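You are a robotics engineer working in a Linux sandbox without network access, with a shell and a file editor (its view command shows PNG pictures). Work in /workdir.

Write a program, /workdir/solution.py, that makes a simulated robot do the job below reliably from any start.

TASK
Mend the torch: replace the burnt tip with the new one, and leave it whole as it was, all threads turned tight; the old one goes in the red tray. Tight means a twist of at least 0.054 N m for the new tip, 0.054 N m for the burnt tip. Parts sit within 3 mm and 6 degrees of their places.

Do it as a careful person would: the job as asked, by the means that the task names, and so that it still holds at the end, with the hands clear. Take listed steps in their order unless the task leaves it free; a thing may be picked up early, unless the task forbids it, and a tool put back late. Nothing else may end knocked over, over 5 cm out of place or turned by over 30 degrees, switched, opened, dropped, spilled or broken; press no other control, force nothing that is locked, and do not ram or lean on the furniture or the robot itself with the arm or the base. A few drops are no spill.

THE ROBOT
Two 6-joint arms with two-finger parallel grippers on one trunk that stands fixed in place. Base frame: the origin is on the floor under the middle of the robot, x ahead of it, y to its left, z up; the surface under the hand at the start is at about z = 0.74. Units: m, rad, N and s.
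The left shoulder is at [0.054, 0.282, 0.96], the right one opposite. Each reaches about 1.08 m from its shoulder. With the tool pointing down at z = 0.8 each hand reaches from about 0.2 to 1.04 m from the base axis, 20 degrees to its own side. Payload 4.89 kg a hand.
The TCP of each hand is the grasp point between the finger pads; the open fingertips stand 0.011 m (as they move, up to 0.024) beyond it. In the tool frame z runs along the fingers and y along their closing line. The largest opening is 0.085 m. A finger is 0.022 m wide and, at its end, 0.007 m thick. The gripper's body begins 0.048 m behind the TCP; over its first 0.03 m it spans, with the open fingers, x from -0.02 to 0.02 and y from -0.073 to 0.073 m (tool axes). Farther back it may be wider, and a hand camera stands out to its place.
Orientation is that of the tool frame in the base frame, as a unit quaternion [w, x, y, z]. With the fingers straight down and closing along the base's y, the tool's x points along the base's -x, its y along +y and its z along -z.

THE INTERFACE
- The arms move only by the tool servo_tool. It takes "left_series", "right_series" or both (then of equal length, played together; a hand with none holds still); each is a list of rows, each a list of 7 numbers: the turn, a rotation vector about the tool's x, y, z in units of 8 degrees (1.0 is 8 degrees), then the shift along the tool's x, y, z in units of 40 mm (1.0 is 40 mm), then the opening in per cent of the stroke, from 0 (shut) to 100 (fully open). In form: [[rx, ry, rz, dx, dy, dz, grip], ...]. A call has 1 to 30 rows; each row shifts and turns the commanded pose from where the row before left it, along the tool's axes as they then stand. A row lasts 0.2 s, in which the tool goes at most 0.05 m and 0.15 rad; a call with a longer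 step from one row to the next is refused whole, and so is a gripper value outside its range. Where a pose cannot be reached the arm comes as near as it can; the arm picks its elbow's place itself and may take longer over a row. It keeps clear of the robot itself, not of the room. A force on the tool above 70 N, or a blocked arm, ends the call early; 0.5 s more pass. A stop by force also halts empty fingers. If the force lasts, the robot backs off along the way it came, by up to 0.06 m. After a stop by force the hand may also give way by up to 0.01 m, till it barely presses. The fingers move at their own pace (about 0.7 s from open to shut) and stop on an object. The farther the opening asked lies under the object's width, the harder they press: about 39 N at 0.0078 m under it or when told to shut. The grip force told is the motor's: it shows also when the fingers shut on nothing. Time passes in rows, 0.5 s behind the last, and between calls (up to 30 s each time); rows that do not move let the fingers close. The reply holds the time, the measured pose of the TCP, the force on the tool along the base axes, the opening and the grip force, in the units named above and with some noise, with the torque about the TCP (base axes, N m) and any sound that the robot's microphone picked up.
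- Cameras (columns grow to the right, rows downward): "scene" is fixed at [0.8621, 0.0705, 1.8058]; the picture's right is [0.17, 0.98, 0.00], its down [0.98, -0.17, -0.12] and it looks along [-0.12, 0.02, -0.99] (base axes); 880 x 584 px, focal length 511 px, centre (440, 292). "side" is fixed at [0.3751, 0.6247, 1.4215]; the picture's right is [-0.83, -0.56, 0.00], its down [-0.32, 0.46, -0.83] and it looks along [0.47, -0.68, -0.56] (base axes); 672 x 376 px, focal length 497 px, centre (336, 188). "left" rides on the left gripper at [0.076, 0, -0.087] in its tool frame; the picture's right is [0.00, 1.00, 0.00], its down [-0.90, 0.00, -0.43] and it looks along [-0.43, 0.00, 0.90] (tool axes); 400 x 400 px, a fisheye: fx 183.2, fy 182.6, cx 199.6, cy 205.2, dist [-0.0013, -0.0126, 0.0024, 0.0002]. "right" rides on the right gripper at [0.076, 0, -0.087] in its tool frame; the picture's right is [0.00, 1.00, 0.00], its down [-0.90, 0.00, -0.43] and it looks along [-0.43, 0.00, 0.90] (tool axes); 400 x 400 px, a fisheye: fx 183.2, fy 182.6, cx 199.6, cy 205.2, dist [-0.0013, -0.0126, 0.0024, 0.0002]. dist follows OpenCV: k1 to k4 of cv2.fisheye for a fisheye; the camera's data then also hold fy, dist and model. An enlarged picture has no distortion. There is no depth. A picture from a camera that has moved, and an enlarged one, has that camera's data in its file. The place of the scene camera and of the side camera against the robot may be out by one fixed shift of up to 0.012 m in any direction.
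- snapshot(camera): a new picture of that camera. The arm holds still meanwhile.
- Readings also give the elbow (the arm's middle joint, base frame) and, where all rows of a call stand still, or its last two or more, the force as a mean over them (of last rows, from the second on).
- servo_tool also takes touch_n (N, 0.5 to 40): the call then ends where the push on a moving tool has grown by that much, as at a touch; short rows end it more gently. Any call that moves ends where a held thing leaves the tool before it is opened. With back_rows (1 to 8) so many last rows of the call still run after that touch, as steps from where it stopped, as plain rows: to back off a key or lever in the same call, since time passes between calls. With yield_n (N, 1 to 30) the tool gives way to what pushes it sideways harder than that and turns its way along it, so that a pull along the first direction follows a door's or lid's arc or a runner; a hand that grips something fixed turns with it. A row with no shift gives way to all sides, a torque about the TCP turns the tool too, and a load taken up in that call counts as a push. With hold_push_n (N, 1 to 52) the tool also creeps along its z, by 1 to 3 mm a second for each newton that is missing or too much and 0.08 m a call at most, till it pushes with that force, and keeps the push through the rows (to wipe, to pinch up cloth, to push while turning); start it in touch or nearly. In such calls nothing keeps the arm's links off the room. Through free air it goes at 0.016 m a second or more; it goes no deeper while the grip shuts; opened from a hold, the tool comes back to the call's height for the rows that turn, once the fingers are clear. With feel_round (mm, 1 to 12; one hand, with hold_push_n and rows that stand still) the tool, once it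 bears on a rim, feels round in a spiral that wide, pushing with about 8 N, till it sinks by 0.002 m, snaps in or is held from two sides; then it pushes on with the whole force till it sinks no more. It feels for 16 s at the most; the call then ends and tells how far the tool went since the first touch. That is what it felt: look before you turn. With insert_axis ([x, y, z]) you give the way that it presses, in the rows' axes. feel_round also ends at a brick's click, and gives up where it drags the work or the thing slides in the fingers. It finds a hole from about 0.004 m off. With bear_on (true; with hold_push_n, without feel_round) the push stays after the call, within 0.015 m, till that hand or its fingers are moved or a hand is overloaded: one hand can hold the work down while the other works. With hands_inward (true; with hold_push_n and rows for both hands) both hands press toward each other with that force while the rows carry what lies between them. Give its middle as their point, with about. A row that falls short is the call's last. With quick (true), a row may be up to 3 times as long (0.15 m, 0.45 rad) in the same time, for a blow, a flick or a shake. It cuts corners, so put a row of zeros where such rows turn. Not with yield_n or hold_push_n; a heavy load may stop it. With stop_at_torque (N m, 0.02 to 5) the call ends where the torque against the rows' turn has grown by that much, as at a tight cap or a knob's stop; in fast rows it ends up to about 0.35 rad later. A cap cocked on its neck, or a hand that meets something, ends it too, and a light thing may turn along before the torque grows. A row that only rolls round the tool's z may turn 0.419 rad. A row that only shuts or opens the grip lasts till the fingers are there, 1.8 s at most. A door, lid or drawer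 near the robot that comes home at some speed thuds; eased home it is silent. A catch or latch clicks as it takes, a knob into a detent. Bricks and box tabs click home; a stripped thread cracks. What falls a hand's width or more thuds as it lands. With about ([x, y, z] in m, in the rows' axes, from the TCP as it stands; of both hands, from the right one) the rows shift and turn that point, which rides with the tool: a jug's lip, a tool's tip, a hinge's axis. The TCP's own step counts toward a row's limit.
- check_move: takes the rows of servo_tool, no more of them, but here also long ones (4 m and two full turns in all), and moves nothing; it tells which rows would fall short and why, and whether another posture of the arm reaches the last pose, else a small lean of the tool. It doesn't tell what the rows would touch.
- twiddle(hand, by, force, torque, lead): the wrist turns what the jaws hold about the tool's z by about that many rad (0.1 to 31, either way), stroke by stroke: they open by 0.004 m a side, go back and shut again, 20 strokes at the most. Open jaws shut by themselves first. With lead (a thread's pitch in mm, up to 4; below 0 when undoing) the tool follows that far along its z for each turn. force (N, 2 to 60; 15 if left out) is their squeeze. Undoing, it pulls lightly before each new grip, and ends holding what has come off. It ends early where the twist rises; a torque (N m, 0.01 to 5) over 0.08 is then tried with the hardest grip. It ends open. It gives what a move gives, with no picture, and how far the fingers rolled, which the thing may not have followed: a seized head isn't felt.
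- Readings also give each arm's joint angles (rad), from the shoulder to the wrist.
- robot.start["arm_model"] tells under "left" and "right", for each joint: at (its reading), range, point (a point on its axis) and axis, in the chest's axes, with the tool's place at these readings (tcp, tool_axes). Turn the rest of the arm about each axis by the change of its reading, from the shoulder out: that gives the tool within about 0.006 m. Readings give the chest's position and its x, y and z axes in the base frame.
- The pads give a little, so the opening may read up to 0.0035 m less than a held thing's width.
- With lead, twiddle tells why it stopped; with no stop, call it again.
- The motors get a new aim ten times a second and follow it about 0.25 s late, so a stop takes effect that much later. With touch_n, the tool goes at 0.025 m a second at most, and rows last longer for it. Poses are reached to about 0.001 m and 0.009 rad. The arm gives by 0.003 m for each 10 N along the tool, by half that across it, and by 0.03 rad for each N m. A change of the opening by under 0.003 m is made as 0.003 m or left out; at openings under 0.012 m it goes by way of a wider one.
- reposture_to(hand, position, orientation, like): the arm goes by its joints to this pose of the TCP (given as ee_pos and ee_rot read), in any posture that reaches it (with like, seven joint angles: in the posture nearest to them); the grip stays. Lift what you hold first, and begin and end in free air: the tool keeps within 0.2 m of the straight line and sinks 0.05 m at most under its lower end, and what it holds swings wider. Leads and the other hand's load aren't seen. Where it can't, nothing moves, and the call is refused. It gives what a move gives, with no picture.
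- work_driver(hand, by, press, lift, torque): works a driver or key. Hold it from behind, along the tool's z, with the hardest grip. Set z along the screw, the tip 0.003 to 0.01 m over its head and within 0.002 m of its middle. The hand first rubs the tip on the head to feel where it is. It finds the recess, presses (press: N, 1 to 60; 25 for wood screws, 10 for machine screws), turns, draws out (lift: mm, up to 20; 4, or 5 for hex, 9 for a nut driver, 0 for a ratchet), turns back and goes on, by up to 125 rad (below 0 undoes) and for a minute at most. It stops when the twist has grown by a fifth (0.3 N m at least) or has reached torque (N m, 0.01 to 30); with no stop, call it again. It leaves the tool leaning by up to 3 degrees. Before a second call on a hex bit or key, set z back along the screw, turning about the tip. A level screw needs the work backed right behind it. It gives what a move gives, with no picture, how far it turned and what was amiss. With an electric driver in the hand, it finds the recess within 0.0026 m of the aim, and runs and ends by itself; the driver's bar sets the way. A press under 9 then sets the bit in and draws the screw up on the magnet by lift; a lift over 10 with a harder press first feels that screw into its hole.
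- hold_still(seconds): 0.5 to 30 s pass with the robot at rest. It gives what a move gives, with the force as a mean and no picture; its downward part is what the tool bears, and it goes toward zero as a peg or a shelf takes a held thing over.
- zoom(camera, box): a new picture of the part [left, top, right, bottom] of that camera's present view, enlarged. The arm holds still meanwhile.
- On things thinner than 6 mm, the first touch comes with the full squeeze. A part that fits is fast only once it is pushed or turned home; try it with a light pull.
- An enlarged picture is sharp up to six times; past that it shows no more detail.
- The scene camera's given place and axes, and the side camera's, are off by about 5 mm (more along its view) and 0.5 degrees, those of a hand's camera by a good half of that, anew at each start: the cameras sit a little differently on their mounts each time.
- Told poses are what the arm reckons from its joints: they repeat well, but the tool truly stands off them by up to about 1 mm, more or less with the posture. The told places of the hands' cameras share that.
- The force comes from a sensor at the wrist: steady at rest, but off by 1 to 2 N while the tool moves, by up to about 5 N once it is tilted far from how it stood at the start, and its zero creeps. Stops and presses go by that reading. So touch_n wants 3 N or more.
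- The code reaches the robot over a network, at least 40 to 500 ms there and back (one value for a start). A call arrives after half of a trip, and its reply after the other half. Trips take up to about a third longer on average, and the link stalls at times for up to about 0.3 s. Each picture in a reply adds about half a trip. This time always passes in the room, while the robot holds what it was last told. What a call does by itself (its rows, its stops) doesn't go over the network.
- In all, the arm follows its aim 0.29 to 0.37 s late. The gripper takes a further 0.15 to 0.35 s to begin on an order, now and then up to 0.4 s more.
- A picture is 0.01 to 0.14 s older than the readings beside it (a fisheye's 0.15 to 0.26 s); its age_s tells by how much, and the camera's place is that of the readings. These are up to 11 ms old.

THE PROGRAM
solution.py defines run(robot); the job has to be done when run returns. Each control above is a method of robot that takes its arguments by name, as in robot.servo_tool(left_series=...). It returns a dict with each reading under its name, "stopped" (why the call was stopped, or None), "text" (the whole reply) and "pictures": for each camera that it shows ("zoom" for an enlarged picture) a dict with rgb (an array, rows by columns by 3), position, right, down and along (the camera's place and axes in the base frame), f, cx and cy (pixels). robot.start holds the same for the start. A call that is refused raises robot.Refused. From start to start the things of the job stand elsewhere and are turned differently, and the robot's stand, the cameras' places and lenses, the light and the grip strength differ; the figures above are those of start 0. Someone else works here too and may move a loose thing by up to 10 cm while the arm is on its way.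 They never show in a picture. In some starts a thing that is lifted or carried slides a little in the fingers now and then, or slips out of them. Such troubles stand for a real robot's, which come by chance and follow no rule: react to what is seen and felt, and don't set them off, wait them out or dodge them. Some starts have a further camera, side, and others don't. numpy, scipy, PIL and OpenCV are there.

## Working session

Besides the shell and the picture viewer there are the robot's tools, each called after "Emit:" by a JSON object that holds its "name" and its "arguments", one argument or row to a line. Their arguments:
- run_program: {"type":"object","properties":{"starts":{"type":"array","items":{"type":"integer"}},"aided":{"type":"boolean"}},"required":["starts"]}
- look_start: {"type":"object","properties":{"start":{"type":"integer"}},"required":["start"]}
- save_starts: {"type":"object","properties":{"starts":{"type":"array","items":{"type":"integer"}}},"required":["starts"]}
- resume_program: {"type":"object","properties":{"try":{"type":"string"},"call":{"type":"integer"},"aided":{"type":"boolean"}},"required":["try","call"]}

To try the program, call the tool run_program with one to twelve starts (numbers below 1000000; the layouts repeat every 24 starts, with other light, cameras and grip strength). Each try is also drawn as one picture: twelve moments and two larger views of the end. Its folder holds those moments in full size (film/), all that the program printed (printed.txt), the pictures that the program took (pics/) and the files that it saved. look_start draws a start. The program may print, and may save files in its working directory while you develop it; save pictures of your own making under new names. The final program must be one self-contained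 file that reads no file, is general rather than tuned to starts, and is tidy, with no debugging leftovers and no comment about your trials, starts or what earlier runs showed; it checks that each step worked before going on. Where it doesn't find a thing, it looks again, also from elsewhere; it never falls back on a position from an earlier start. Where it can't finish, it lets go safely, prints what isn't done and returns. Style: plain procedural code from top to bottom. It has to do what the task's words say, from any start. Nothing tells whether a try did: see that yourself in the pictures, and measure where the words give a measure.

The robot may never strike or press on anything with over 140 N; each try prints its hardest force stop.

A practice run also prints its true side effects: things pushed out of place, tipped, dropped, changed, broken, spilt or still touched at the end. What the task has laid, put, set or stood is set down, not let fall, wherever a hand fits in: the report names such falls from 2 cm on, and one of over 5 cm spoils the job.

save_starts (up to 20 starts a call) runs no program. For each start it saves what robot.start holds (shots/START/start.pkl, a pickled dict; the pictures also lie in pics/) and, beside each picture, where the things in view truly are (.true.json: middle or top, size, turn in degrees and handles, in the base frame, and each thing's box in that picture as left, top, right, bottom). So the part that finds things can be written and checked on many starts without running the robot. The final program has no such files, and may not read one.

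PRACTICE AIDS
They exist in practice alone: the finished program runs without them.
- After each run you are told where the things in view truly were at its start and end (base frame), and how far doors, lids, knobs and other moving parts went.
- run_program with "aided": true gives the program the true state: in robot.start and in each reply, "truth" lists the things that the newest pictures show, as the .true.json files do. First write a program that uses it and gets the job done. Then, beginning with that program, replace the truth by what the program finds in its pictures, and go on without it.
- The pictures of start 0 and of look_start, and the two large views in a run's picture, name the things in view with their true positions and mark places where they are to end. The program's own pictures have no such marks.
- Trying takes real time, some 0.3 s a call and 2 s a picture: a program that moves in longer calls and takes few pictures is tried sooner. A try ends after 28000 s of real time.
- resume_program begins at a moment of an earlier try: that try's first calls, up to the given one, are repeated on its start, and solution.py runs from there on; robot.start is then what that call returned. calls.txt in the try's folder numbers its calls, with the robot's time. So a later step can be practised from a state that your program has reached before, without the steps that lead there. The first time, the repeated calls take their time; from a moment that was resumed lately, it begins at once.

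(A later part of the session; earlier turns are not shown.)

```bash
cd /workdir; cat dev/c_room.py
```

```text
# ---------------------------------------------------------------- keeping clear

def block(x, y, z, step=0.004):
    """Points that fill a box, given its ranges along the three axes."""
    axes = [np.linspace(low, high, int(np.ceil((high - low) / step)) + 1) for low, high in (x, y, z)]
    return np.stack(np.meshgrid(*axes, indexing="ij"), -1).reshape(-1, 3)


def tube(knots):
    """Points that fill a round body, given x, y, z and radius along its middle."""
    spine = np.concatenate([np.linspace(a, b, 40) for a, b in zip(knots, knots[1:])])
    points = block(*zip(spine.min(0)[:3] - 0.018, spine.max(0)[:3] + 0.018), 0.003)
    distance, nearest = cKDTree(spine[:, :3]).query(points)
    return points[distance <= spine[nearest, 3]]


# The torch's frame stands on the bench under the head, with x toward the tail. Plate, clamps, trigger; handle and neck.
TORCH = np.concatenate([
    block((0.032, 0.22), (-0.04, 0.04), (0, 0.008)), block((0.092, 0.111), (-0.028, 0.028), (0, 0.066)),
    block((0.171, 0.19), (-0.028, 0.028), (0, 0.066)), block((0.115, 0.167), (-0.012, 0.012), (0.055, 0.072)),
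    tube([(0.25, 0, 0.039, 0.018), (0.088, 0, 0.039, 0.018), (0.062, 0, 0.04, 0.01), (0.04, 0, 0.041, 0.01),
          (0.015, 0, 0.053, 0.01), (0.002, 0, 0.075, 0.01), (0, 0, 0.092, 0.015), (0, 0, 0.12, 0.007)])])
TRAY = block((-0.06, 0.06), (-0.045, 0.045), (0, 0.03))
TRAY = TRAY[(np.abs(TRAY[:, 0]) > 0.055) | (np.abs(TRAY[:, 1]) > 0.04)]
CELL = 0.003
BENCH = block((0.3, 1.2), (-0.6, 0.69), (0, 0), CELL)[:, :2].reshape(301, -1, 2)
LAYERS = np.arange(0.002, 0.28, 0.009)


def at_height(places, height):
    return np.concatenate([places, np.zeros_like(places[..., :1]) + TABLE + height], -1)


def voxels():
    return np.stack([at_height(BENCH[::3, ::3], height) for height in LAYERS], 2)


def skin(part):
    """Points on a part, in its own frame."""
    heights, radii = np.array(part.profile).T / 1000
    levels = np.union1d(heights, np.arange(0, part.length, 0.004))
    return np.array([turn("z", angle) @ [radius, 0, level]
                     for level, radius in zip(levels, np.interp(levels, heights, radii)) for angle in HEADINGS])


def claim(points):
    """These points are a known thing: its place need no longer count as taken by an unknown one."""
    job.solid[cKDTree(points[:, :2]).query(BENCH[::3, ::3])[0] < 0.012] = False


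def map_obstacles(without=None):
    points = [voxels()[job.solid], carry(job.torch, TORCH), carry(job.tray, TRAY)]
    points += [carry(part.pose, part.skin) for part in job.parts
               if part.pose is not None and part is not without and part is not job.held]
    job.obstacles = cKDTree(np.concatenate(points))


def gripper(opening):
    """Points of the gripper in the tool frame, each with the distance that it has to keep."""
    if opening not in job.grippers:
        y, z = opening / 2, fingertip(opening)
        fingers = [(block((-0.011, 0.011), (y, y + 0.007), (z - 0.007, z), 0.007), 0.0015),
                   (block((-0.011, 0.011), (y, y + 0.014), (z - 0.037, z - 0.008), 0.008), 0.0025),
                   (block((-0.018, 0.018), (y, y + 0.031), (-0.048, z - 0.039), 0.016), 0.004),
                   (block((-0.016, 0.016), (0.01, 0.066), (-0.085, -0.055), 0.02), 0.008)]
        pieces = fingers + [(points * [1, -1, 1], margin) for points, margin in fingers] + [
            (block((-0.055, -0.03), (-0.02, 0.02), (-0.14, -0.085), 0.025), 0.008),
            (block((0.04, 0.099), (-0.014, 0.014), (-0.127, -0.085), 0.02), 0.008),
            (block((0, 0), (0, 0), (-0.17, -0.1), 0.02), 0.046), (block((0, 0), (0, 0), (-0.242, -0.19), 0.03), 0.055)]
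        job.grippers[opening] = np.concatenate([np.c_[points, np.full(len(points), margin)] for points, margin in pieces])
    return job.grippers[opening]


def forearm(hand, pose):
    """Points along the wrist's housings and the forearm."""
    heading, reach, height = posture_of(hand, pose)[:3]
    rise = np.arctan2(height, reach) + np.arccos(np.clip((reach ** 2 + height ** 2 + 0.027) / (0.85 * np.hypot(reach, height)), -1, 1))
    elbow, wrist = 0.425 * np.array([np.cos(rise), 0, np.sin(rise)]), np.array([reach, 0, height])
    across = np.array([0, 0.1 * SIDE[hand], 0])
    points = np.r_[np.linspace(wrist, elbow, 8), np.linspace(wrist + 0.2 * across, wrist - 1.34 * across, 4)]
    return carry(frame(shoulder(hand), turn("z", heading)), points)


def room(hand, pose, opening, load=None):
    """The least distance to spare between the arm, with any load, and the things on the bench."""
    if not reachable(hand, pose):
        return -1.0
    shape, arm = gripper(opening), forearm(hand, pose)
    points, margins = np.r_[carry(pose, shape[:, :3]), arm], np.r_[shape[:, 3], np.full(len(arm), 0.065)]
    if (points[:, 2] - margins).min() < TABLE - 0.001:
        return -1.0
    if load is not None:
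        points = np.r_[points, carry(pose @ job.grip.in_hand, load.skin[::5])]
        margins = np.r_[margins, np.full(len(points) - len(margins), 0.002)]
    return min(0.03, (job.obstacles.query(points, distance_upper_bound=0.1)[0] - margins).min())


def option(hand, pose, merit, opening, away=0 * UP, **more):
    """A pose to work at with some opening, come at from the side given by away."""
    return SimpleNamespace(hand=hand, pose=pose, merit=merit, opening=min(STROKE, round(opening, 3)), away=away, **more)


def choose(options, complaint):
    """The option with most merit and most room, on the way to it too. Those that have failed before come last."""
    for each in options:
        each.merit -= 0.02 * sum(np.abs(each.pose - failed).max() < 0.05 for failed in job.failed)
    best, most = None, -np.inf
    for each in sorted(options, key=lambda each: -each.merit):
        worth, distance = each.merit + 0.023, np.linalg.norm(each.away)
        if worth <= most:
            break
        climb_out = [each.away + lift * UP for lift in (0.025, 0.05, 0.075) if distance and each.pose[2, 3] < TABLE + 0.07]
        for offset in [*np.linspace(0, each.away, int(distance / 0.012) + 1), *climb_out]:
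            spare = room(each.hand, shifted(each.pose, offset), each.opening)
            worth = min(worth, each.merit + spare + 2 * min(spare, 0.004))
            if spare <= 0 or worth <= most:
                break
        else:
            best, most = each, worth
    if best is None:
        raise Trouble(complaint)
    job.chosen = best
    return best


def raised(hand, pose, level, pulled_in):
    posture = posture_of(hand, shifted(pose, (level - pose[2, 3]) * UP))
    posture[1] = min(posture[1], np.sqrt(0.8 ** 2 - posture[2] ** 2) - pulled_in)
    return pose_of(hand, posture)


def travel(hand, goal):
    """Take the tool to a pose through free air, by the lowest way that is clear."""
    start, opening = tool(hand), round(max(gap(hand), job.opening[hand]), 3)
    wanted = min(0.015, *(room(hand, pose, opening, job.held) - 0.002 for pose in (start, goal)))
    best, most = None, min(wanted, 0) - 1e-6
    for pulled_in, lift in product((0, 0.15), (0, 0.03, 0.06, 0.1, 0.15, 0.2, 0.28)):
        level = max(start[2, 3], goal[2, 3]) + lift
        corners = [start, raised(hand, start, level, pulled_in), raised(hand, goal, level, pulled_in), goal]
        route = [pose for a, b in zip(corners, corners[1:]) for pose in sweep(hand, a, b)]
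        spare = min(room(hand, pose, opening, job.held) for pose in route)
        if spare > most:
            best, most = route, spare
        if spare >= wanted:
            break
    if best is None:
        raise Trouble("the arm finds no clear way")
    stopped = play(hand, best + [goal])
    shift, rotation = difference(tool(hand), goal)
    if stopped or np.linalg.norm(shift) > 0.01 or np.linalg.norm(rotation) > 0.08:
        raise Trouble(f"the {hand} arm did not get where it was sent ({stopped})")


def park(hand):
    job.opening[hand] = STROKE
    travel(hand, frame([0.33, 0.36 * SIDE[hand], 1.12], DOWN))


def use(hand):
    """One arm works at a time, while the other waits at its side."""
    if job.busy not in (None, hand):
        park(job.busy)
    job.busy = hand
```

```bash
cd /workdir; cat dev/d_see.py
```

```text
# ---------------------------------------------------------------- pictures

HUES = {"blue": (126, 25, 0.25), "red": (-16, 14, 0.55), "copper": (-49, 15, 0.25), "brass": (-75, 14, 0.35)}
BLURS = (0.011, 0.0045, 0.0015)


def project(view, points):
    """Pixel places of points in the base frame."""
    x, y, z = np.moveaxis((points - view["position"]) @ np.array([view["right"], view["down"], view["along"]]).T, -1, 0)
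    if view.get("model") == "fisheye":
        radius = np.hypot(x, y) + 1e-9
        angle = np.arctan2(radius, z)
        scale = angle * np.polyval([*view["dist"][::-1], 1], angle ** 2) / radius
    else:
        scale = 1 / np.maximum(z, 1e-3)
    return np.stack([view["cx"] + view["f"] * scale * x, view["cy"] + view.get("fy", view["f"]) * scale * y], -1)


def sample(image, pixels):
    flat = pixels.reshape(-1, pixels.shape[-2], 2).astype(np.float32) - 0.5
    return cv2.remap(image, flat, None, cv2.INTER_LINEAR).reshape(*pixels.shape[:-1], *image.shape[2:])


def as_view(hand, picture):
    """A picture of a hand's camera, with the camera at its measured place."""
    return dict(picture, hand=hand, gap=gap(hand), position=picture["position"] + tool(hand)[:3, :3] @ job.mount[hand])


def snapshot(hand):
    return as_view(hand, call("snapshot", camera=hand)["pictures"][hand])


def zoom(wide, target, half):
    """An enlarged picture of what a wide one shows within half of a target."""
    size = half / np.linalg.norm(target - wide["position"]) * wide["f"]
    middle = np.clip(project(wide, target), size, len(wide["rgb"]) - size)
    reply = call("zoom", camera=wide["hand"], box=[*(middle - size).tolist(), *(middle + size).tolist()])
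    return as_view(wide["hand"], reply["pictures"]["zoom"])


def in_sight(view, pixels):
    """Which places of a wide picture lie in its round field and aren't hidden by the fingers."""
    u, v = np.moveaxis((pixels - [view["cx"], view["cy"]]) / view["f"], -1, 0)
    between = (np.abs(u) < 0.27) & (v < 0.5) & (view["gap"] > 0.08)
    return (np.hypot(u, v) < 1.02) & ((v < (0.13 if view["gap"] > 0.08 else -0.03)) | between)


def chroma(view):
    """Red and blue against green, and brightness, all as logarithms."""
    red, green, blue = np.log(cv2.GaussianBlur(view["rgb"].astype(np.float32), (0, 0), 0.7) + 8).transpose(2, 0, 1)
    return np.dstack([red - green, blue - green, green])


def tint(view, colour):
    """For each pixel, from 0 to 1: has it this colour?"""
    red, blue, light = chroma(view).transpose(2, 0, 1)
    if colour in HUES:
        hue, width, saturation = HUES[colour]
        off = (np.degrees(np.arctan2(blue, red)) - hue + 180) % 360 - 180
        return np.exp(-0.5 * (off / width) ** 2) * np.clip(np.hypot(red, blue) / saturation, 0, 1) ** 2
    mat = job.mat[view["hand"]]
    light = light - mat[2]
    bare = np.exp(-0.5 * (np.hypot(red - mat[0], blue - mat[1]) / 0.065) ** 4) * np.clip(4 * light + 4.4, 0, 1)
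    grey = (1 - bare) * np.clip(3 - np.hypot(red, blue) / 0.15, 0, 1)
    return {"mat": bare, "steel": grey, "white": grey * np.clip(3 * light + 1.2, 0, 1),
            "dark": grey * np.clip(-3 * light - 1.0, 0, 1)}[colour].astype(np.float32)


def edge_map(view, blur):
    """Strength and direction of the colour edges in a picture, at a blur given as an angle."""
    blur = max(1, blur * view["f"])
    image = cv2.GaussianBlur(view["rgb"].astype(np.float32), (0, 0), blur)
    light = cv2.GaussianBlur(image.mean(2), (0, 0), 4 * blur + 4)[..., None] + 30
    dx, dy = (cv2.Sobel(image, -1, *order) * blur / 8 / light for order in ((1, 0), (0, 1)))
    return np.dstack([(dx * dx).sum(2), (dx * dy).sum(2), (dy * dy).sum(2)])


def edge_match(view, edges, points, tangents):
    """For each point of a model's outline, from 0 to 1: does an edge run there, and that way?"""
    pixels = project(view, points)
    tx, ty = np.moveaxis(unit(project(view, points + 1e-4 * tangents) - pixels), -1, 0)
    xx, xy, yy = np.moveaxis(sample(edges, pixels), -1, 0)
    across = xx * ty * ty - 2 * xy * tx * ty + yy * tx * tx
    strength = np.sqrt(np.maximum(2 * across - xx - yy, 0))
    return strength / (strength + 0.06)


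def climb(score, best, spread, rounds=7):
    """Random search for the highest score, narrowing as it goes."""
    for _ in range(rounds):
        trials = best + spread * job.random.standard_normal((160, len(best)))
        trials[0] = best
        elite = trials[np.argsort(-score(trials))[:14]]
        best, spread = elite[0], 0.35 * spread + 0.75 * elite.std(0)
    return best, score(best[None])[0]


def search(scores, centre, scope, spread):
    """The best fit within scope of a centre: the best of many trials on the blurred score, followed through the sharper."""
    fits = []
    for _ in range(4):
        trials = np.array(centre) + np.array(scope) * job.random.uniform(-1, 1, (1000, len(scope)))
        best = climb(scores[1], trials[np.argmax(scores[0](trials))], np.array(spread))[0]
        fits.append(climb(scores[2], best, np.array(spread) / 4))
    return max(fits, key=lambda fit: fit[1])


def strokes(ends, step):
    """Points and tangents along straight edges, each given by its two ends."""
    lines = [np.linspace(a, b, int(np.linalg.norm(b - a) / step) + 2) for a, b in np.array(ends, float)]
    return np.concatenate(lines), np.concatenate([unit(np.gradient(points, axis=0)) for points in lines])


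# ---------------------------------------------------------------- surveying the bench

# Coloured rectangles by which a thing is known from above: colour, height, from x, to x, half width, weight.
TORCH_PATCHES = [("red", 0.06, 0.123, 0.159, 0.007, 1.0), ("red", 0.06, 0.1, 0.18, 0.03, -1.0),
                 ("blue", 0.008, 0.032, 0.22, 0.04, 4.0), ("blue", 0.008, 0.02, 0.232, 0.052, -4.0),
                 ("brass", 0.038, 0.24, 0.255, 0.008, 0.7)]
TRAY_PATCHES = [("red", height, -half, half, half - 0.015, weight) for height in (0.0, 0.03)
                for half, weight in ((0.06, 2.0), (0.075, -1.5))]


def survey_poses(hand, scatter=0.0):
    for x, y, yaw in ((0.42, 0.2, 2.45), (0.78, 0.3, 2.45), (0.78, 0.1, 2.25), (0.62, 0.12, 0)):
        x, y = np.array([x, y]) + scatter * job.random.uniform((-1, -0.5), (0, 2))
        yield frame([x, y * SIDE[hand], 1.05], turn("z", yaw * SIDE[hand]) @ DOWN)


def calibrate(hand):
    """Measure where the camera truly sits on the hand, from where it sees the fingertips."""
    use(hand)
    for pose in survey_poses(hand):
        travel(hand, pose)
        set_opening(hand, 0.04)
        pose, y, z = tool(hand), gap(hand) / 2 + 0.0002, fingertip(gap(hand))
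        view = zoom(snapshot(hand), carry(pose, 0.012 * UP), 0.032)
        ends = np.array([((0.011, y + 0.002, z), (0.011, y + 0.006, z)), ((-0.008, y, z), (0.007, y, z)),
                         ((-0.011, y, z - 0.004), (-0.011, y, z - 0.025)),
                         ((0.011, y + 0.007, z - 0.002), (0.011, y + 0.007, z - 0.012)),
                         ((0.011, y + 0.002, z - 0.002), (0.011, y + 0.002, z - 0.034)),
                         ((0.011, y + 0.002, z - 0.0348), (0.011, y + 0.006, z - 0.0348))])
        ends = carry(pose, np.r_[ends, ends * [1, -1, 1]])
        points = np.linspace(ends[:, 0], ends[:, 1], 10).reshape(-1, 3)
        tangents = np.tile(unit(ends[:, 1] - ends[:, 0]), (10, 1))
        scores = [lambda trials, edges=edge_map(view, blur): edge_match(view, edges, points - trials[:, None], tangents).mean(1)
                  for blur in BLURS]
        offset, score = search(scores, [0, 0, 0], [0.012] * 3, [0.0015] * 3)
        if score > 0.6:
            job.mount[hand] = offset @ pose[:3, :3]
            return
    raise Trouble(f"the {hand} camera does not make out the fingers")


def carve(view):
    """Whatever a wide view shows against the bare mat is empty, and so is all above it."""
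    pixels = project(view, voxels())
    job.solid &= ~(in_sight(view, pixels) & (sample(cv2.erode(tint(view, "mat"), np.ones((2, 2))), pixels) > 0.6))
    job.solid = np.logical_and.accumulate(job.solid, axis=2)


def survey(scatter=0.0):
    views = []
    for hand in sorted(SIDE, key=lambda hand: hand != job.busy):
        use(hand)
        job.opening[hand] = STROKE
        colours = []
        for pose in survey_poses(hand, scatter):
            travel(hand, pose)
            views.append(snapshot(hand))
            pixels = project(views[-1], at_height(BENCH[50:200:4, 100:300:4], 0))
            colours.append(sample(chroma(views[-1]), pixels)[in_sight(views[-1], pixels)])
        job.mat[hand] = np.median(np.concatenate(colours), 0)
    return views


def plan_view(views, colour, height):
    """The bench from above at a height: how far the views agree on a colour."""
    total, count = 0, 0
    for view in views:
        pixels = project(view, at_height(BENCH, height))
        seen = in_sight(view, pixels)
        total, count = total + seen * sample(tint(view, colour), pixels), count + seen
    return (total / np.maximum(count, min(2, len(views)))).astype(np.float32)


def match_patches(views, patches):
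    """The pose on the bench at which coloured rectangles fit best, or None if they fit nowhere."""
    plans = {key: plan_view(views, *key) for key in {patch[:2] for patch in patches}}
    reach = int(max(patch[3] for patch in patches) / CELL) + 12
    grid = np.stack(np.mgrid[-reach:reach + 1, -reach:reach + 1], -1) * CELL
    best, most = None, 1.0
    for yaw in np.radians(np.arange(0, 360, 3)):
        x, y = np.moveaxis(grid @ turn("z", yaw)[:2, :2], -1, 0)
        kernels = dict.fromkeys(plans, 0)
        for colour, height, start, end, half, weight in patches:
            inside = (x > start) & (x < end) & (np.abs(y) < half)
            kernels[colour, height] += weight * inside / inside.sum()
        score = sum(cv2.filter2D(plans[key], -1, kernels[key], borderType=cv2.BORDER_CONSTANT) for key in plans)
        if score.max() > most:
            best, most = frame(at_height(BENCH.reshape(-1, 2)[score.argmax()], 0), turn("z", yaw)), score.max()
    return best


def sightings(views, part):
    """Places where the wide views show a small patch of the part's colour: the likeliest first, and new ones before old."""
    def patches(pictures, height):
        plan = plan_view(pictures, part.colour, height)
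        return cv2.GaussianBlur(plan, (0, 0), part.width / 3 / CELL) - cv2.GaussianBlur(plan, (0, 0), 1.25 * part.width / CELL)

    score = np.max([patches(views, height) - 0.7 * np.maximum(patches(job.first_views, height), 0)
                    for height in (0.01, part.length - 0.01)], 0)
    peaks = (score == ndimage.maximum_filter(score, 15)) & (score > 0.03)
    return at_height(BENCH[peaks][np.argsort(-score[peaks])], 0.01)


# ---------------------------------------------------------------- looking closely

def outline(part):
    """The part's edges as an eye far out on its y axis sees them: points, tangents, and the end that each needs in view."""
    profile = np.array(part.profile) / 1000
    points, tangents = strokes([((side * r0, 0, h0), (side * r1, 0, h1)) for (h0, r0), (h1, r1) in zip(profile, profile[1:])
                                if h1 - h0 > 0.002 for side in (1, -1)], part.length / 16)
    ends = np.zeros(len(points))
    for height, radius, bore in part.rims:
        end = np.sign(height / 1000 - part.length / 2) * (height / 1000 in (0, part.length))
        angles = np.linspace(0, np.pi * (1 + abs(end)), int(1.5 * radius * (1 + abs(end))), endpoint=False)
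        points = np.r_[points, np.c_[radius * np.cos(angles), radius * np.sin(angles), height + 0 * angles] / 1000]
        tangents = np.r_[tangents, np.c_[-np.sin(angles), np.cos(angles), 0 * angles]]
        ends = np.r_[ends, end * (bore | (angles > np.pi))]
    return points, tangents, ends


def swatches(part):
    """Points that the same eye sees on the coloured stretch of the part, and beside it."""
    heights = np.linspace(*part.coloured, 12) / 1000
    radii = np.interp(heights, *np.array(part.profile).T / 1000)
    on = np.concatenate([np.c_[side * radii, np.sqrt(1 - side ** 2) * radii, heights] for side in (-0.75, 0, 0.75)])
    return on, np.concatenate([np.c_[side * (radii + 0.003), 0 * radii, heights] for side in (-1, 1)])


def likeness(part, view, blur):
    """A score of how well the part's outline and colour fit a view, for trial places of its middle and ways of its axis."""
    (points, tangents, ends), places = outline(part), swatches(part)
    edges, colour = edge_map(view, blur), cv2.GaussianBlur(tint(view, part.colour), (0, 0), max(1, blur * view["f"]))

    def score(middles, axes):
        sights, axes = np.broadcast_arrays(unit(view["position"] - middles), axes)
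        across = unit(np.cross(sights, axes))
        feet, basis = (middles - axes * part.length / 2)[:, None], np.stack([across, np.cross(axes, across), axes], 1)
        shown = np.clip(5 * np.outer((sights * axes).sum(1), ends), 0, 1) + (ends == 0)
        match = np.average(edge_match(view, edges, feet + points @ basis, tangents @ basis), 1, shown)
        inner, outer = (sample(colour, project(view, feet + swatch @ basis)).mean(1) for swatch in places)
        return match + 0.5 * (inner - outer)

    return score


def axis_of(yaw, rise):
    return np.stack([np.cos(yaw) * np.cos(rise), np.sin(yaw) * np.cos(rise), np.sin(rise)], -1)


def fit_part(part, views, place):
    """The pose of the part near a place, standing or lying, that fits the views best; and how well it fits."""
    scores = [lambda trials, singles=[likeness(part, view, blur) for view in views]:
              np.mean([single(trials[:, :3], axis_of(*trials[:, 3:].T)) for single in singles], 0) for blur in BLURS]
    height, scope = (part.seat + 0.025, [0.008, 0.008, 0.03]) if over_head(place) else (0.002, [0.02, 0.02, 0.003])
    fits = [search(scores, [*at_height(place[:2], height + part.length / 2), 0, np.pi / 2], [*scope, 0, 0], [0.002] * 3 + [0, 0])]
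    for yaw in () if over_head(place) else (0, np.pi):
        fit = search(scores, [*at_height(place[:2], height + part.width / 2), yaw, 0], [*scope, np.pi / 2, 0], [0.002] * 3 + [0.1, 0.1])
        fits += [fit] * int(abs(fit[0][4]) < 0.7)
    (*centre, yaw, rise), score = max(fits, key=lambda fit: fit[1])
    axes = turn("ZY", [yaw + np.pi, (rise if abs(rise) > 0.07 else 0) - np.pi / 2])
    pose = frame(centre - axes[:, 2] * part.length / 2, axes)
    clearance = carry(pose, part.skin)[:, 2].min() - TABLE
    return shifted(pose, -clearance * UP * (clearance < 0.002)), score


def look(place, distance, hands, count=2):
    """Yields wide views of a place from different sides, by the first of the hands that can get there."""
    sights = []
    map_obstacles()
    for _ in range(count):
        options = []
        for (rank, hand), lean, yaw, offset in product(enumerate(hands), (0, 0.45), HEADINGS, (-0.03, 0.02, 0.07)):
            axes = turn("ZYZ", [bearing(hand, place), -lean, yaw]) @ DOWN
            pose = frame(place - axes @ [offset, 0, distance], axes)
            sight = unit(carry(pose, CAMERA) - place)
            if sight[2] > 0.7 and (job.held is None or offset > 0.05):
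                spare = job.obstacles.query(place + np.arange(0.05, 0.15, 0.01)[:, None] * sight)[0].min()
                apart = min([1, *(np.linalg.norm(sight - other) for other in sights)]) + min(0.5, np.hypot(*sight[:2]))
                merit = 2 * min(spare, 0.03) + 0.06 * apart - 0.002 * swing(hand, pose) - 0.2 * rank - 0.02 * lean
                options.append(option(hand, pose, merit, STROKE, sight=sight))
        best = choose(options, "no camera can be brought over the place")
        hands, sights = [best.hand], sights + [best.sight]
        use(best.hand)
        if job.held is None:
            job.opening[best.hand] = STROKE
        travel(best.hand, best.pose)
        view = snapshot(best.hand)
        carve(view)
        yield view


def middle(part):
    return carry(part.pose, part.length / 2 * UP)


def upright(part):
    return part.pose[2, 2] > 0.99


def over_head(place):
    return np.linalg.norm(place[:2] - job.torch[:2, 3]) < 0.015 and place[2] > TABLE + 0.09


def measure_head(shroud):
    """Look at the shroud from all round. That gives the head's place, and what error is left in the camera's."""
    place = middle(shroud)
    views = [zoom(view, place, 0.06) for view in look(place, 0.075, job.hands, 4)]
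    across = np.array([[view["right"], view["down"]] for view in views])
    scores = [lambda trials, singles=[likeness(shroud, view, blur) for view in views]:
              np.mean([single(place + trials[:, :2] @ np.eye(2, 3) - trials[:, 2:] @ axes, UP)
                       for single, axes in zip(singles, across)], 0) for blur in BLURS]
    best, score = search(scores, [0] * 4, [0.01, 0.01, 0.003, 0.003], [0.0015] * 4)
    if score > shroud.sure:
        job.torch[:2, 3] += best[:2]
        job.mount[job.busy] = job.mount[job.busy] + best[2:] @ across[-1] @ tool(job.busy)[:3, :3]
    return score > shroud.sure


def examine(part, place):
    """Look closely for a part near a place. Notes its pose and tells if it is there."""
    views = [zoom(view, place, 0.025 + part.length / 2) for view in look(place, 0.075, job.hands)]
    pose, score = fit_part(part, views, place)
    if score > part.sure:
        part.pose = pose
        claim(carry(pose, part.skin))
    return score > part.sure


def still_there(part):
    """Does the working hand's camera show the part where it is thought to be?"""
    single = likeness(part, zoom(snapshot(job.busy), middle(part), 0.025 + part.length / 2), BLURS[1])
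    return single(middle(part) + block(*[(-0.002, 0.002)] * 3, 0.001), part.pose[:3, 2]).max() > 0.7 * part.sure


def locate(part):
    """Find a part where it was last known to be, or else anywhere on the bench."""
    if examine(part, part.last if part.pose is None else middle(part)):
        return
    part.pose = None
    for scatter in (0, 0.06, 0.12):
        if any(examine(part, place) for place in sightings(survey(scatter), part)[:4]):
            return
    raise Trouble(f"the {part.name} is nowhere to be seen")


def locate_tray():
    tray = match_patches(list(look(job.tray[:3, 3], 0.17, [job.busy] if job.held else job.hands)), TRAY_PATCHES)
    if tray is None and job.held is None:
        tray = match_patches(survey(0.06), TRAY_PATCHES)
    if tray is None:
        raise Trouble("the red tray is not where it was")
    job.tray = tray
```

```bash
cd /workdir; cat dev/e_handle.py; cat dev/z_dev.py
```

```text
# ---------------------------------------------------------------- handling

HOVER, LOW_HOVER = 0.08, 0.05


def mounted(part):
    return over_head(middle(part))


def is_tip(part):
    return part.name.endswith("tip")


def lying_holds(part):
    """Holds on a lying part, whose x points up: (tool pose in its frame, merit, opening needed, facts about the hold).

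    From a plain slanted hold it can be stood on end. The random ones, rolled, askew or end to end, are for tight places.
    """
    station = max(0.0205, part.length / 2 - 0.002)
    plain = [(slant, 0, 0, 0, 0.37) for slant in (0.87, 0.78, 0, -0.5)]
    odd = job.random.uniform((-0.95, -0.014, -0.17, -0.5, 0.25), (0.95, 0.014, 0.17, 0.5, 0.37), (400, 5))
    for (slant, along, roll, skew, depth), flip in product([*plain, *odd], (0, np.pi)):
        axes, steepness = turn("y", -np.pi / 2 - slant), max(0, 1 - abs(slant) / 0.7)
        lowest_edge = np.array([-depth * part.width, 0, 0.011 * np.sign(slant) * steepness])
        fingertips = frame(lowest_edge - 0.011 * np.sign(slant) * axes[:, 0], axes @ turn("z", flip))
        merit = 0.03 * depth - 0.3 * abs(along) - 0.02 * abs(skew)
        across, origin = fingertips @ frame(-fingertip(part.width) * UP), frame((station + along) * UP)
        stands = slant > 0.7 and along == 0 and abs(part.pose[2, 2]) < 0.01
        yield (origin @ frame(0, turn("xz", [skew, roll])) @ across, merit + 0.015 * stands - 0.02 * abs(roll),
               part.width + 0.026 * abs(skew), dict(in_hand=np.linalg.inv(origin @ across), span=part.width, stands=stands))
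        endwise = (frame(part.length / 2 * UP, turn("x", np.pi / 2 + 0.6 * skew)) @ frame(0.4 * along * steepness * UP)
                   @ fingertips @ frame(-fingertip(part.length) * UP))
        yield endwise, merit - 0.01, part.length, dict(in_hand=np.linalg.inv(endwise), span=part.length, stands=False)


def standing_holds(part):
    for yaw in HEADINGS:
        above = frame(part.hold * UP, turn("z", yaw) @ DOWN)
        yield above, 0, part.width, dict(in_hand=np.linalg.inv(above), span=part.width, stands=True)


def grasps(part):
    """All the ways to take a part: by either hand, from above or along the fingers, opened wide or just enough."""
    holds, distance = (standing_holds(part), HOVER) if upright(part) else (lying_holds(part), LOW_HOVER)
    for (hold, merit, width, facts), (rank, hand) in product(holds, enumerate(job.hands[:1] if mounted(part) else job.hands)):
        pose = part.pose @ hold
        if reachable(hand, pose):
            merit -= 0.006 * rank + 0.0005 * swing(hand, pose)
            for cost, slack, away in ((0, 0.016, UP), (0.003, 0.016, -pose[:3, 2]), (0.005, 0.008, UP), (0.008, 0.008, -pose[:3, 2])):
                yield option(hand, pose, merit - cost, width + slack, distance * away, **facts)


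def come_in(goal, beyond):
    """Bring the tool to a chosen pose, and a little beyond, feeling its way. Tells how far short of the pose it stopped."""
    way = unit(goal.away)
    near = shifted(goal.pose, 0.008 * way)
    if not move(goal.hand, near, 0.005, touch_n=5):
        settle(goal.hand, near)
        move(goal.hand, shifted(goal.pose, -beyond * way), 0.001, touch_n=4)
    return (tool(goal.hand) - goal.pose)[:3, 3] @ way


def withdraw(by):
    return move(job.busy, shifted(tool(job.busy), by), 0.005, touch_n=30)


def apparent_slide(part):
    """How much lower than thought, and how far tilted, a part held from above shows between the fingers."""
    pose = tool(job.busy)
    centre = carry(pose @ job.grip.in_hand, part.length / 2 * UP)
    view = zoom(snapshot(job.busy), centre, 0.045)
    scores = [lambda trials, single=likeness(part, view, blur):
              single(centre + np.c_[0 * trials[:, 0], trials[:, 1::-1]] @ pose[:3, :3].T, np.outer(trials[:, 2], pose[:3, 0]) - pose[:3, 2])
              for blur in BLURS]
    (slide, _, tilt), score = search(scores, [0.005, 0, 0], [0.015, 0.002, 0], [0.002, 0.001, 0])
    return slide, score


def check_hold():
    """Make sure that the part is still in the fingers, and note if it has slid in them."""
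    part, grip = job.held, job.grip
    if gap(job.busy) < 0.4 * part.width:
        raise Trouble(f"the {part.name} is no longer in the fingers")
    if grip.from_above:
        slide, score = apparent_slide(part)
        if score > 0.7 * part.sure and abs(slide - grip.bias) > 0.001:
            grip.in_hand[2, 3] += slide - grip.bias


def twist(hand, **arguments):
    """Turn a tip along its thread until the wrist has a reason to stop, and give that reason."""
    for _ in range(4):
        stopped = call("twiddle", hand=hand, **arguments)["stopped"] or ""
        job.opening[hand] = 0.0 if gap(hand) < 0.016 else gap(hand)
        if stopped:
            break
        pose = tool(hand)
        settle(hand, frame([*job.torch[:2, 3], pose[2, 3]], turn("z", np.arctan2(-pose[0, 1], pose[1, 1])) @ DOWN))
    return stopped


def take(part):
    """Grip a part, unscrew it if it is a tip on the torch, and lift it clear."""
    map_obstacles(without=part)
    job.grip = grip = choose(list(grasps(part)), f"the {part.name} can't be reached")
    hand = grip.hand
    use(hand)
    map_obstacles()
    job.opening[hand] = grip.opening
    travel(hand, shifted(grip.pose, grip.away))
    if not still_there(part):
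        raise Trouble(f"the {part.name} does not show under the hand")
    if come_in(grip, 0) > 0.003:
        raise Trouble(f"the fingers met something on the way to the {part.name}")
    settle(hand, grip.pose)
    set_opening(hand, 0)
    if not 0.55 * grip.span < gap(hand) < grip.span + 0.004:
        raise Trouble(f"the fingers missed the {part.name}")
    grip.stands = grip.stands and gap(hand) > part.width - 0.002
    grip.from_above = upright(part)
    if grip.from_above:
        grip.bias = apparent_slide(part)[0]
    if mounted(part) and is_tip(part) and "come off" not in twist(hand, by=-31, force=30, lead=-PITCH):
        raise Trouble(f"the {part.name} did not come off its thread")
    job.held = part
    stopped = withdraw(grip.away)
    check_hold()
    if stopped:
        job.held = None
        raise Trouble(f"the {part.name} does not come free")


def resting(part, axes, place):
    """The tool's pose at which the held part, turned to these axes, rests with its middle over a place."""
    foot = place - axes[:, 2] * part.length / 2
    foot[2] = place[2] - (part.skin @ axes[2]).min()
    return frame(foot, axes) @ np.linalg.inv(job.grip.in_hand)


def release(pose, merit, height=LOW_HOVER):
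    """The option to let go of the held part at a pose, coming down from a height."""
    return option(job.busy, pose, merit, job.grip.span + 0.016, height * UP)


def let_go(part, goal):
    part.pose, job.held = tool(goal.hand) @ job.grip.in_hand, None
    set_opening(goal.hand, goal.opening)
    withdraw(goal.away)


def set_down(part, options, complaint):
    """Carry the held part to the best of these poses, lower it until it bears, and let go."""
    map_obstacles()
    goal = choose(options, complaint)
    travel(goal.hand, shifted(goal.pose, goal.away))
    check_hold()
    if come_in(goal, 0.006) > 0.025:
        raise Trouble(f"the {part.name} met something on its way down")
    check_hold()
    let_go(part, goal)


def put_aside(part):
    """Stand the held part on open bench; if it can't stand from this hold, lay it so that the next hold serves."""
    map_obstacles()
    hand, here = job.busy, tool(job.busy)[:3, 3]
    spots = at_height(BENCH[::10, ::10].reshape(-1, 2), 0.001)
    spots = spots[spots[:, 0] > job.front + 0.12]
    spare = job.obstacles.query(spots)[0]
    merits = 0.5 * np.minimum(spare, 0.1) - 0.05 * sum(np.linalg.norm(spots - place, axis=1) for place in (here, job.torch[:3, 3]))
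    options = []
    for index in [index for index in np.argsort(-merits) if spare[index] > 0.04
                  and reachable(job.hands[0], frame(spots[index] + 0.2 * UP, DOWN))][:60]:
        for yaw in HEADINGS:
            next_hold = frame(spots[index] + 0.03 * UP, turn("ZY", [yaw, 0.8]) @ DOWN)
            ways = [(turn("ZY", [yaw + np.pi, -np.pi / 2]), 1 + (room(job.hands[0], next_hold, 0.04) < 0.01))]
            for axes, cost in ways + [(turn("z", yaw), 0)] * int(job.grip.stands):
                pose = resting(part, axes, spots[index])
                options.append(release(pose, merits[index] - cost - 0.001 * swing(hand, pose)))
    set_down(part, options, f"there is no room to put the {part.name} down")


def back_off():
    """After a failed step: note a part that has left the fingers as lost, and take the hand back the way it came."""
    hand, part, goal = job.busy, job.held, job.chosen
    job.failed.append(goal.pose)
    if part is not None and gap(hand) < 0.4 * part.width:
        part.pose, job.held = None, None
        part.last = at_height(tool(hand)[:2, 3], part.seat + part.length / 2 if over_head(tool(hand)[:3, 3]) else 0.01)
    if job.held is None:
        set_opening(hand, goal.opening)
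    way = np.linalg.norm(goal.away)
    withdraw(unit(goal.away) * max(0, way - np.linalg.norm(difference(tool(hand), goal.pose)[0])))


# ---------------------------------------------------------------- the steps of the job

def stands_ready(part):
    return (upright(part) and part.pose[2, 3] < TABLE + 0.012
            and reachable(job.hands[0], frame(part.pose[:3, 3] + 0.15 * UP, DOWN)))


def stand_aside(part):
    take(part)
    put_aside(part)


def in_tray(part):
    locate_tray()
    x, y, z = carry(np.linalg.inv(job.tray), middle(part))
    return abs(x) < 0.055 and abs(y) < 0.04 and z < 0.03


def discard(part):
    take(part)
    locate_tray()
    options = []
    for x, y, yaw, lean, spin in product((0, -0.015, 0.015), (0, -0.008, 0.008), HEADINGS, (0.5, np.pi / 2), HEADINGS[::3]):
        pose = resting(part, turn("ZYZ", [yaw, -lean, spin]), carry(job.tray, np.array([x, y, 0.004])))
        options.append(release(pose, -0.2 * np.hypot(x, y) - 0.001 * swing(job.busy, pose)))
    set_down(part, options, "the hand does not get into the tray")


def seated(part):
    return mounted(part) and part.home and abs(part.pose[2, 3] - TABLE - part.seat) < 0.0025


def install(part):
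    if not (mounted(part) or stands_ready(part)):
        return stand_aside(part)
    take(part)
    hand, seat = job.busy, job.torch[:3, 3] + (part.seat + THREAD * is_tip(part)) * UP
    map_obstacles()
    poses = [frame(seat, turn("z", yaw)) @ np.linalg.inv(job.grip.in_hand) for yaw in HEADINGS]
    goal = choose([release(pose, -0.001 * swing(hand, pose), HOVER) for pose in poses], "the torch can't be reached")
    travel(hand, shifted(goal.pose, goal.away))
    check_hold()
    settle(hand, shifted(goal.pose, goal.away))
    come_in(goal, 0.002)
    for _ in range(3):
        call("servo_tool", **{hand + "_series": [[0] * 7] * 5}, hold_push_n=part.push, feel_round=4)
        check_hold()
        if (tool(hand) @ job.grip.in_hand)[2, 3] < seat[2] + 0.0015:
            break
    else:
        raise Trouble(f"the {part.name} does not go onto the torch")
    if is_tip(part):
        part.pose, job.held = frame(seat), None
        part.home = "torque asked" in twist(hand, by=31, force=15, lead=PITCH, torque=TIGHT)
    else:
        part.home = True
    let_go(part, goal)


def achieve(part, done, act):
    """Look at a part and act on it, over and again, until it is seen to be as it should."""
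    for _ in range(10):
        try:
            if job.held is not None:
                put_aside(job.held)
            locate(part)
            if done(part):
                return
            act(part)
        except Trouble as trouble:
            print("Trying again:", trouble)
            back_off()
    raise Trouble(f"the {part.name} did not get to its place")


def find_things(shroud, new_tip):
    """Survey the bench, map what stands on it, and measure where the torch's head is."""
    for hand in SIDE:
        calibrate(hand)
    job.first_views = views = []
    for scatter in (0, 0.06, 0.12):
        views += survey(scatter)
        job.torch, job.tray, tips = match_patches(views, TORCH_PATCHES), match_patches(views, TRAY_PATCHES), sightings(views, new_tip)
        if job.torch is None or job.tray is None or len(tips) == 0:
            continue
        job.solid[:] = True
        for view in views:
            carve(view)
        job.front = np.percentile(BENCH[::3, ::3, 0][~job.solid[:, :, 0]], 1)
        job.solid[BENCH[::3, ::3, 0] < job.front] = False
        claim(np.r_[carry(job.torch, TORCH), carry(job.tray, block((-0.06, 0.06), (-0.045, 0.045), (0, 0)))])
        job.hands = sorted(SIDE, key=lambda hand: np.linalg.norm(job.torch[:3, 3] - shoulder(hand)))
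        for part in job.parts:
            part.pose = None if part is new_tip else frame(job.torch[:3, 3] + part.seat * UP)
        new_tip.last = tips[0]
        if measure_head(shroud):
            return
    raise Trouble("the torch, the red tray or the new tip is nowhere to be seen")


def finish():
    """Put down whatever is still held, and take the hand away from the work."""
    for _ in range(3):
        try:
            if job.held is not None:
                put_aside(job.held)
            return park(job.busy)
        except Trouble as trouble:
            print("Trying again:", trouble)
            back_off()


def run(robot):
    job.robot, job.readings, job.random = robot, robot.start, np.random.default_rng(0)
    job.opening, job.mount, job.mat = dict.fromkeys(SIDE, STROKE), dict.fromkeys(SIDE, np.zeros(3)), {}
    job.busy, job.held, job.failed, job.grippers = None, None, [], {}
    job.solid, job.obstacles = np.zeros(voxels().shape[:3], bool), cKDTree(np.zeros((1, 3)))
    job.parts = [SimpleNamespace(name=name, pose=None, home=False, **facts) for name, facts in PARTS.items()]
    for part in job.parts:
        part.skin = skin(part)
    shroud, diffuser, burnt_tip, new_tip = job.parts
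    steps = [("stand the new tip on end", new_tip, stands_ready, stand_aside),
             ("take the shroud off", shroud, stands_ready, stand_aside),
             ("take the diffuser off", diffuser, stands_ready, stand_aside),
             ("unscrew the burnt tip and lay it in the red tray", burnt_tip, in_tray, discard),
             ("screw the new tip in tight", new_tip, seated, install),
             ("put the diffuser back", diffuser, seated, install),
             ("put the shroud back", shroud, seated, install)]
    try:
        find_things(shroud, new_tip)
        while steps:
            achieve(*steps[0][1:])
            steps.pop(0)
        print("The torch is mended.")
    except Trouble as trouble:
        print(f"Stopped: {trouble}. Not done:", "; ".join(step[0] for step in steps))
    finish()


# ================================================================ development harness
import pickle, time, traceback
np.set_printoptions(precision=1, suppress=True, linewidth=200)
NAMES = {"shroud": "torch shroud", "diffuser": "gas diffuser", "burnt tip": "burnt tip", "new tip": "new tip"}
DEV = SimpleNamespace(truth={}, fits=[], hands=[], log=[], use_truth=True, surveys=[], there=[])
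_print = print
def log(*a):
    DEV.log.append(f"{job.readings.get('time', 0):6.0f} " + " ".join(str(x) for x in a)); open("log.txt", "a").write(DEV.log[-1] + "\n")
def print(*a):
    log("PRINT", *a); _print(*a)
_call = call
def call(control, **arguments):
    r = _call(control, **arguments)
    if r.get("pictures") and r.get("truth"):
        for t in r["truth"]:
            if "centre" in t: DEV.truth[t["name"]] = dict(t, at=r.get("time", job.readings.get("time")))
    s = r.get("stopped")
    if s and "changed by as much" not in s: log("   stop:", control, s[:130], "z", round(tool(job.busy)[2, 3], 4), "gap", gap(job.busy))
    return r
_fit = fit_part
def fit_part(part, views, place):
    pose, score = _fit(part, views, place)
    t = DEV.truth.get(NAMES[part.name]); mid = carry(pose, part.length / 2 * UP)
    DEV.fits.append(dict(name=part.name, views=views, place=place, torch=job.torch.copy(), truth=t, pose=pose, score=score, mat=dict(job.mat), mount=dict(job.mount)))
    yaw = np.degrees(np.arctan2(pose[1, 2], pose[0, 2])); tilt = np.degrees(np.arccos(pose[2, 2]))
    if t is None:
        log("fit", part.name, f"{score:.2f}", mid * 1e3, f"yaw {yaw:.0f} tilt {tilt:.0f}"); return pose, score
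    err = (mid - t["centre"]) * 1e3
    log("fit", part.name, f"{score:.2f} err", err, f"yaw {yaw:.0f}/{t['yaw']} tilt {tilt:.0f}/{t['tilt']}", "at", np.array(t["centre"]) * 1e3)
    if DEV.use_truth and (np.linalg.norm(err) > 2.5 or score < part.sure):
        log("   FIT BAD")
    return pose, score
def wrap(name):
    f = globals()[name]
    def g(part, *a):
        log(name, part.name); return f(part, *a)
    globals()[name] = g
for n in ("take", "put_aside", "discard", "install"): wrap(n)
_check = check_hold
def check_hold():
    hand, part = job.busy, job.held
    want = tool(hand) @ job.grip.in_hand; mid = carry(want, part.length / 2 * UP)
    if DEV.use_truth:
        v = zoom(snapshot(hand), mid, 0.045); t = DEV.truth.get(NAMES[part.name])
        DEV.hands.append(dict(name=part.name, view=v, tool=tool(hand), in_hand=job.grip.in_hand.copy(), truth=t, mat=dict(job.mat)))
        if t: log("   held", hand, part.name, "gap", gap(hand), "off(tool)", (t["centre"] - mid) @ tool(hand)[:3, :3] * 1e3, f"tilt {np.degrees(np.arccos(want[2,2])):.0f}/{t['tilt']}", "tcp", tool(hand)[:3, 3] * 1e3)
    _check()
_slide = apparent_slide
def apparent_slide(part):
    s = _slide(part); log(f"   slide {s[0] * 1e3:.1f} score {s[1]:.2f} bias {getattr(job.grip, 'bias', 0) * 1e3:.1f}"); return s
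_still = still_there
def still_there(part):
    v = zoom(snapshot(job.busy), middle(part), 0.025 + part.length / 2); single = likeness(part, v, BLURS[1])
    s = single(middle(part) + block(*[(-0.002, 0.002)] * 3, 0.001), part.pose[:3, 2]).max(); log(f"   there {s:.2f}")
    DEV.there.append(dict(name=part.name, view=v, pose=part.pose.copy(), score=s))
    return s > 0.7 * part.sure
_head = measure_head
def measure_head(shroud):
    m = dict(job.mount); t0 = job.torch.copy(); ok = _head(shroud); t = DEV.truth.get("torch shroud")
    log("head", ok, job.busy, "moved", (job.torch - t0)[:2, 3] * 1e3, "mount", m[job.busy] * 1e3, "+", (job.mount[job.busy] - m[job.busy]) * 1e3, "err", t and (job.torch[:2, 3] - t["centre"][:2]) * 1e3)
    return ok
_tray = locate_tray
def locate_tray():
    old = job.tray.copy(); _tray(); t = DEV.truth.get("red tray")
    log("tray moved", (job.tray - old)[:2, 3] * 1e3, "err", t and (job.tray[:2, 3] - t["centre"][:2]) * 1e3)
_choose = choose
def choose(options, complaint):
    t0 = time.process_time(); g = _choose(options, complaint)
    if hasattr(g, "span"):
        log("   grip", g.hand, f"span {g.span} open {g.opening} stands {g.stands} room {room(g.hand, g.pose, g.opening) * 1e3:.1f} away", g.away * 1e3, "axis in hand", g.in_hand[:3, 2] * 100, f"cpu {time.process_time() - t0:.0f}")
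    return g
_survey = survey
def survey(scatter=0.0):
    log("survey", scatter); v = _survey(scatter); DEV.surveys.append(dict(views=v, truth=dict(DEV.truth), mat=dict(job.mat))); return v
_run = run
def run(robot):
    DEV.use_truth = bool(robot.start.get("truth")); t0 = time.process_time()
    try:
        _run(robot)
    except Exception:
        log(traceback.format_exc()); _print(traceback.format_exc()[-600:])
    log("end cpu", round(time.process_time() - t0))
    pickle.dump(dict(fits=DEV.fits, hands=DEV.hands, surveys=DEV.surveys, there=DEV.there), open("dev.pkl", "wb"))
```

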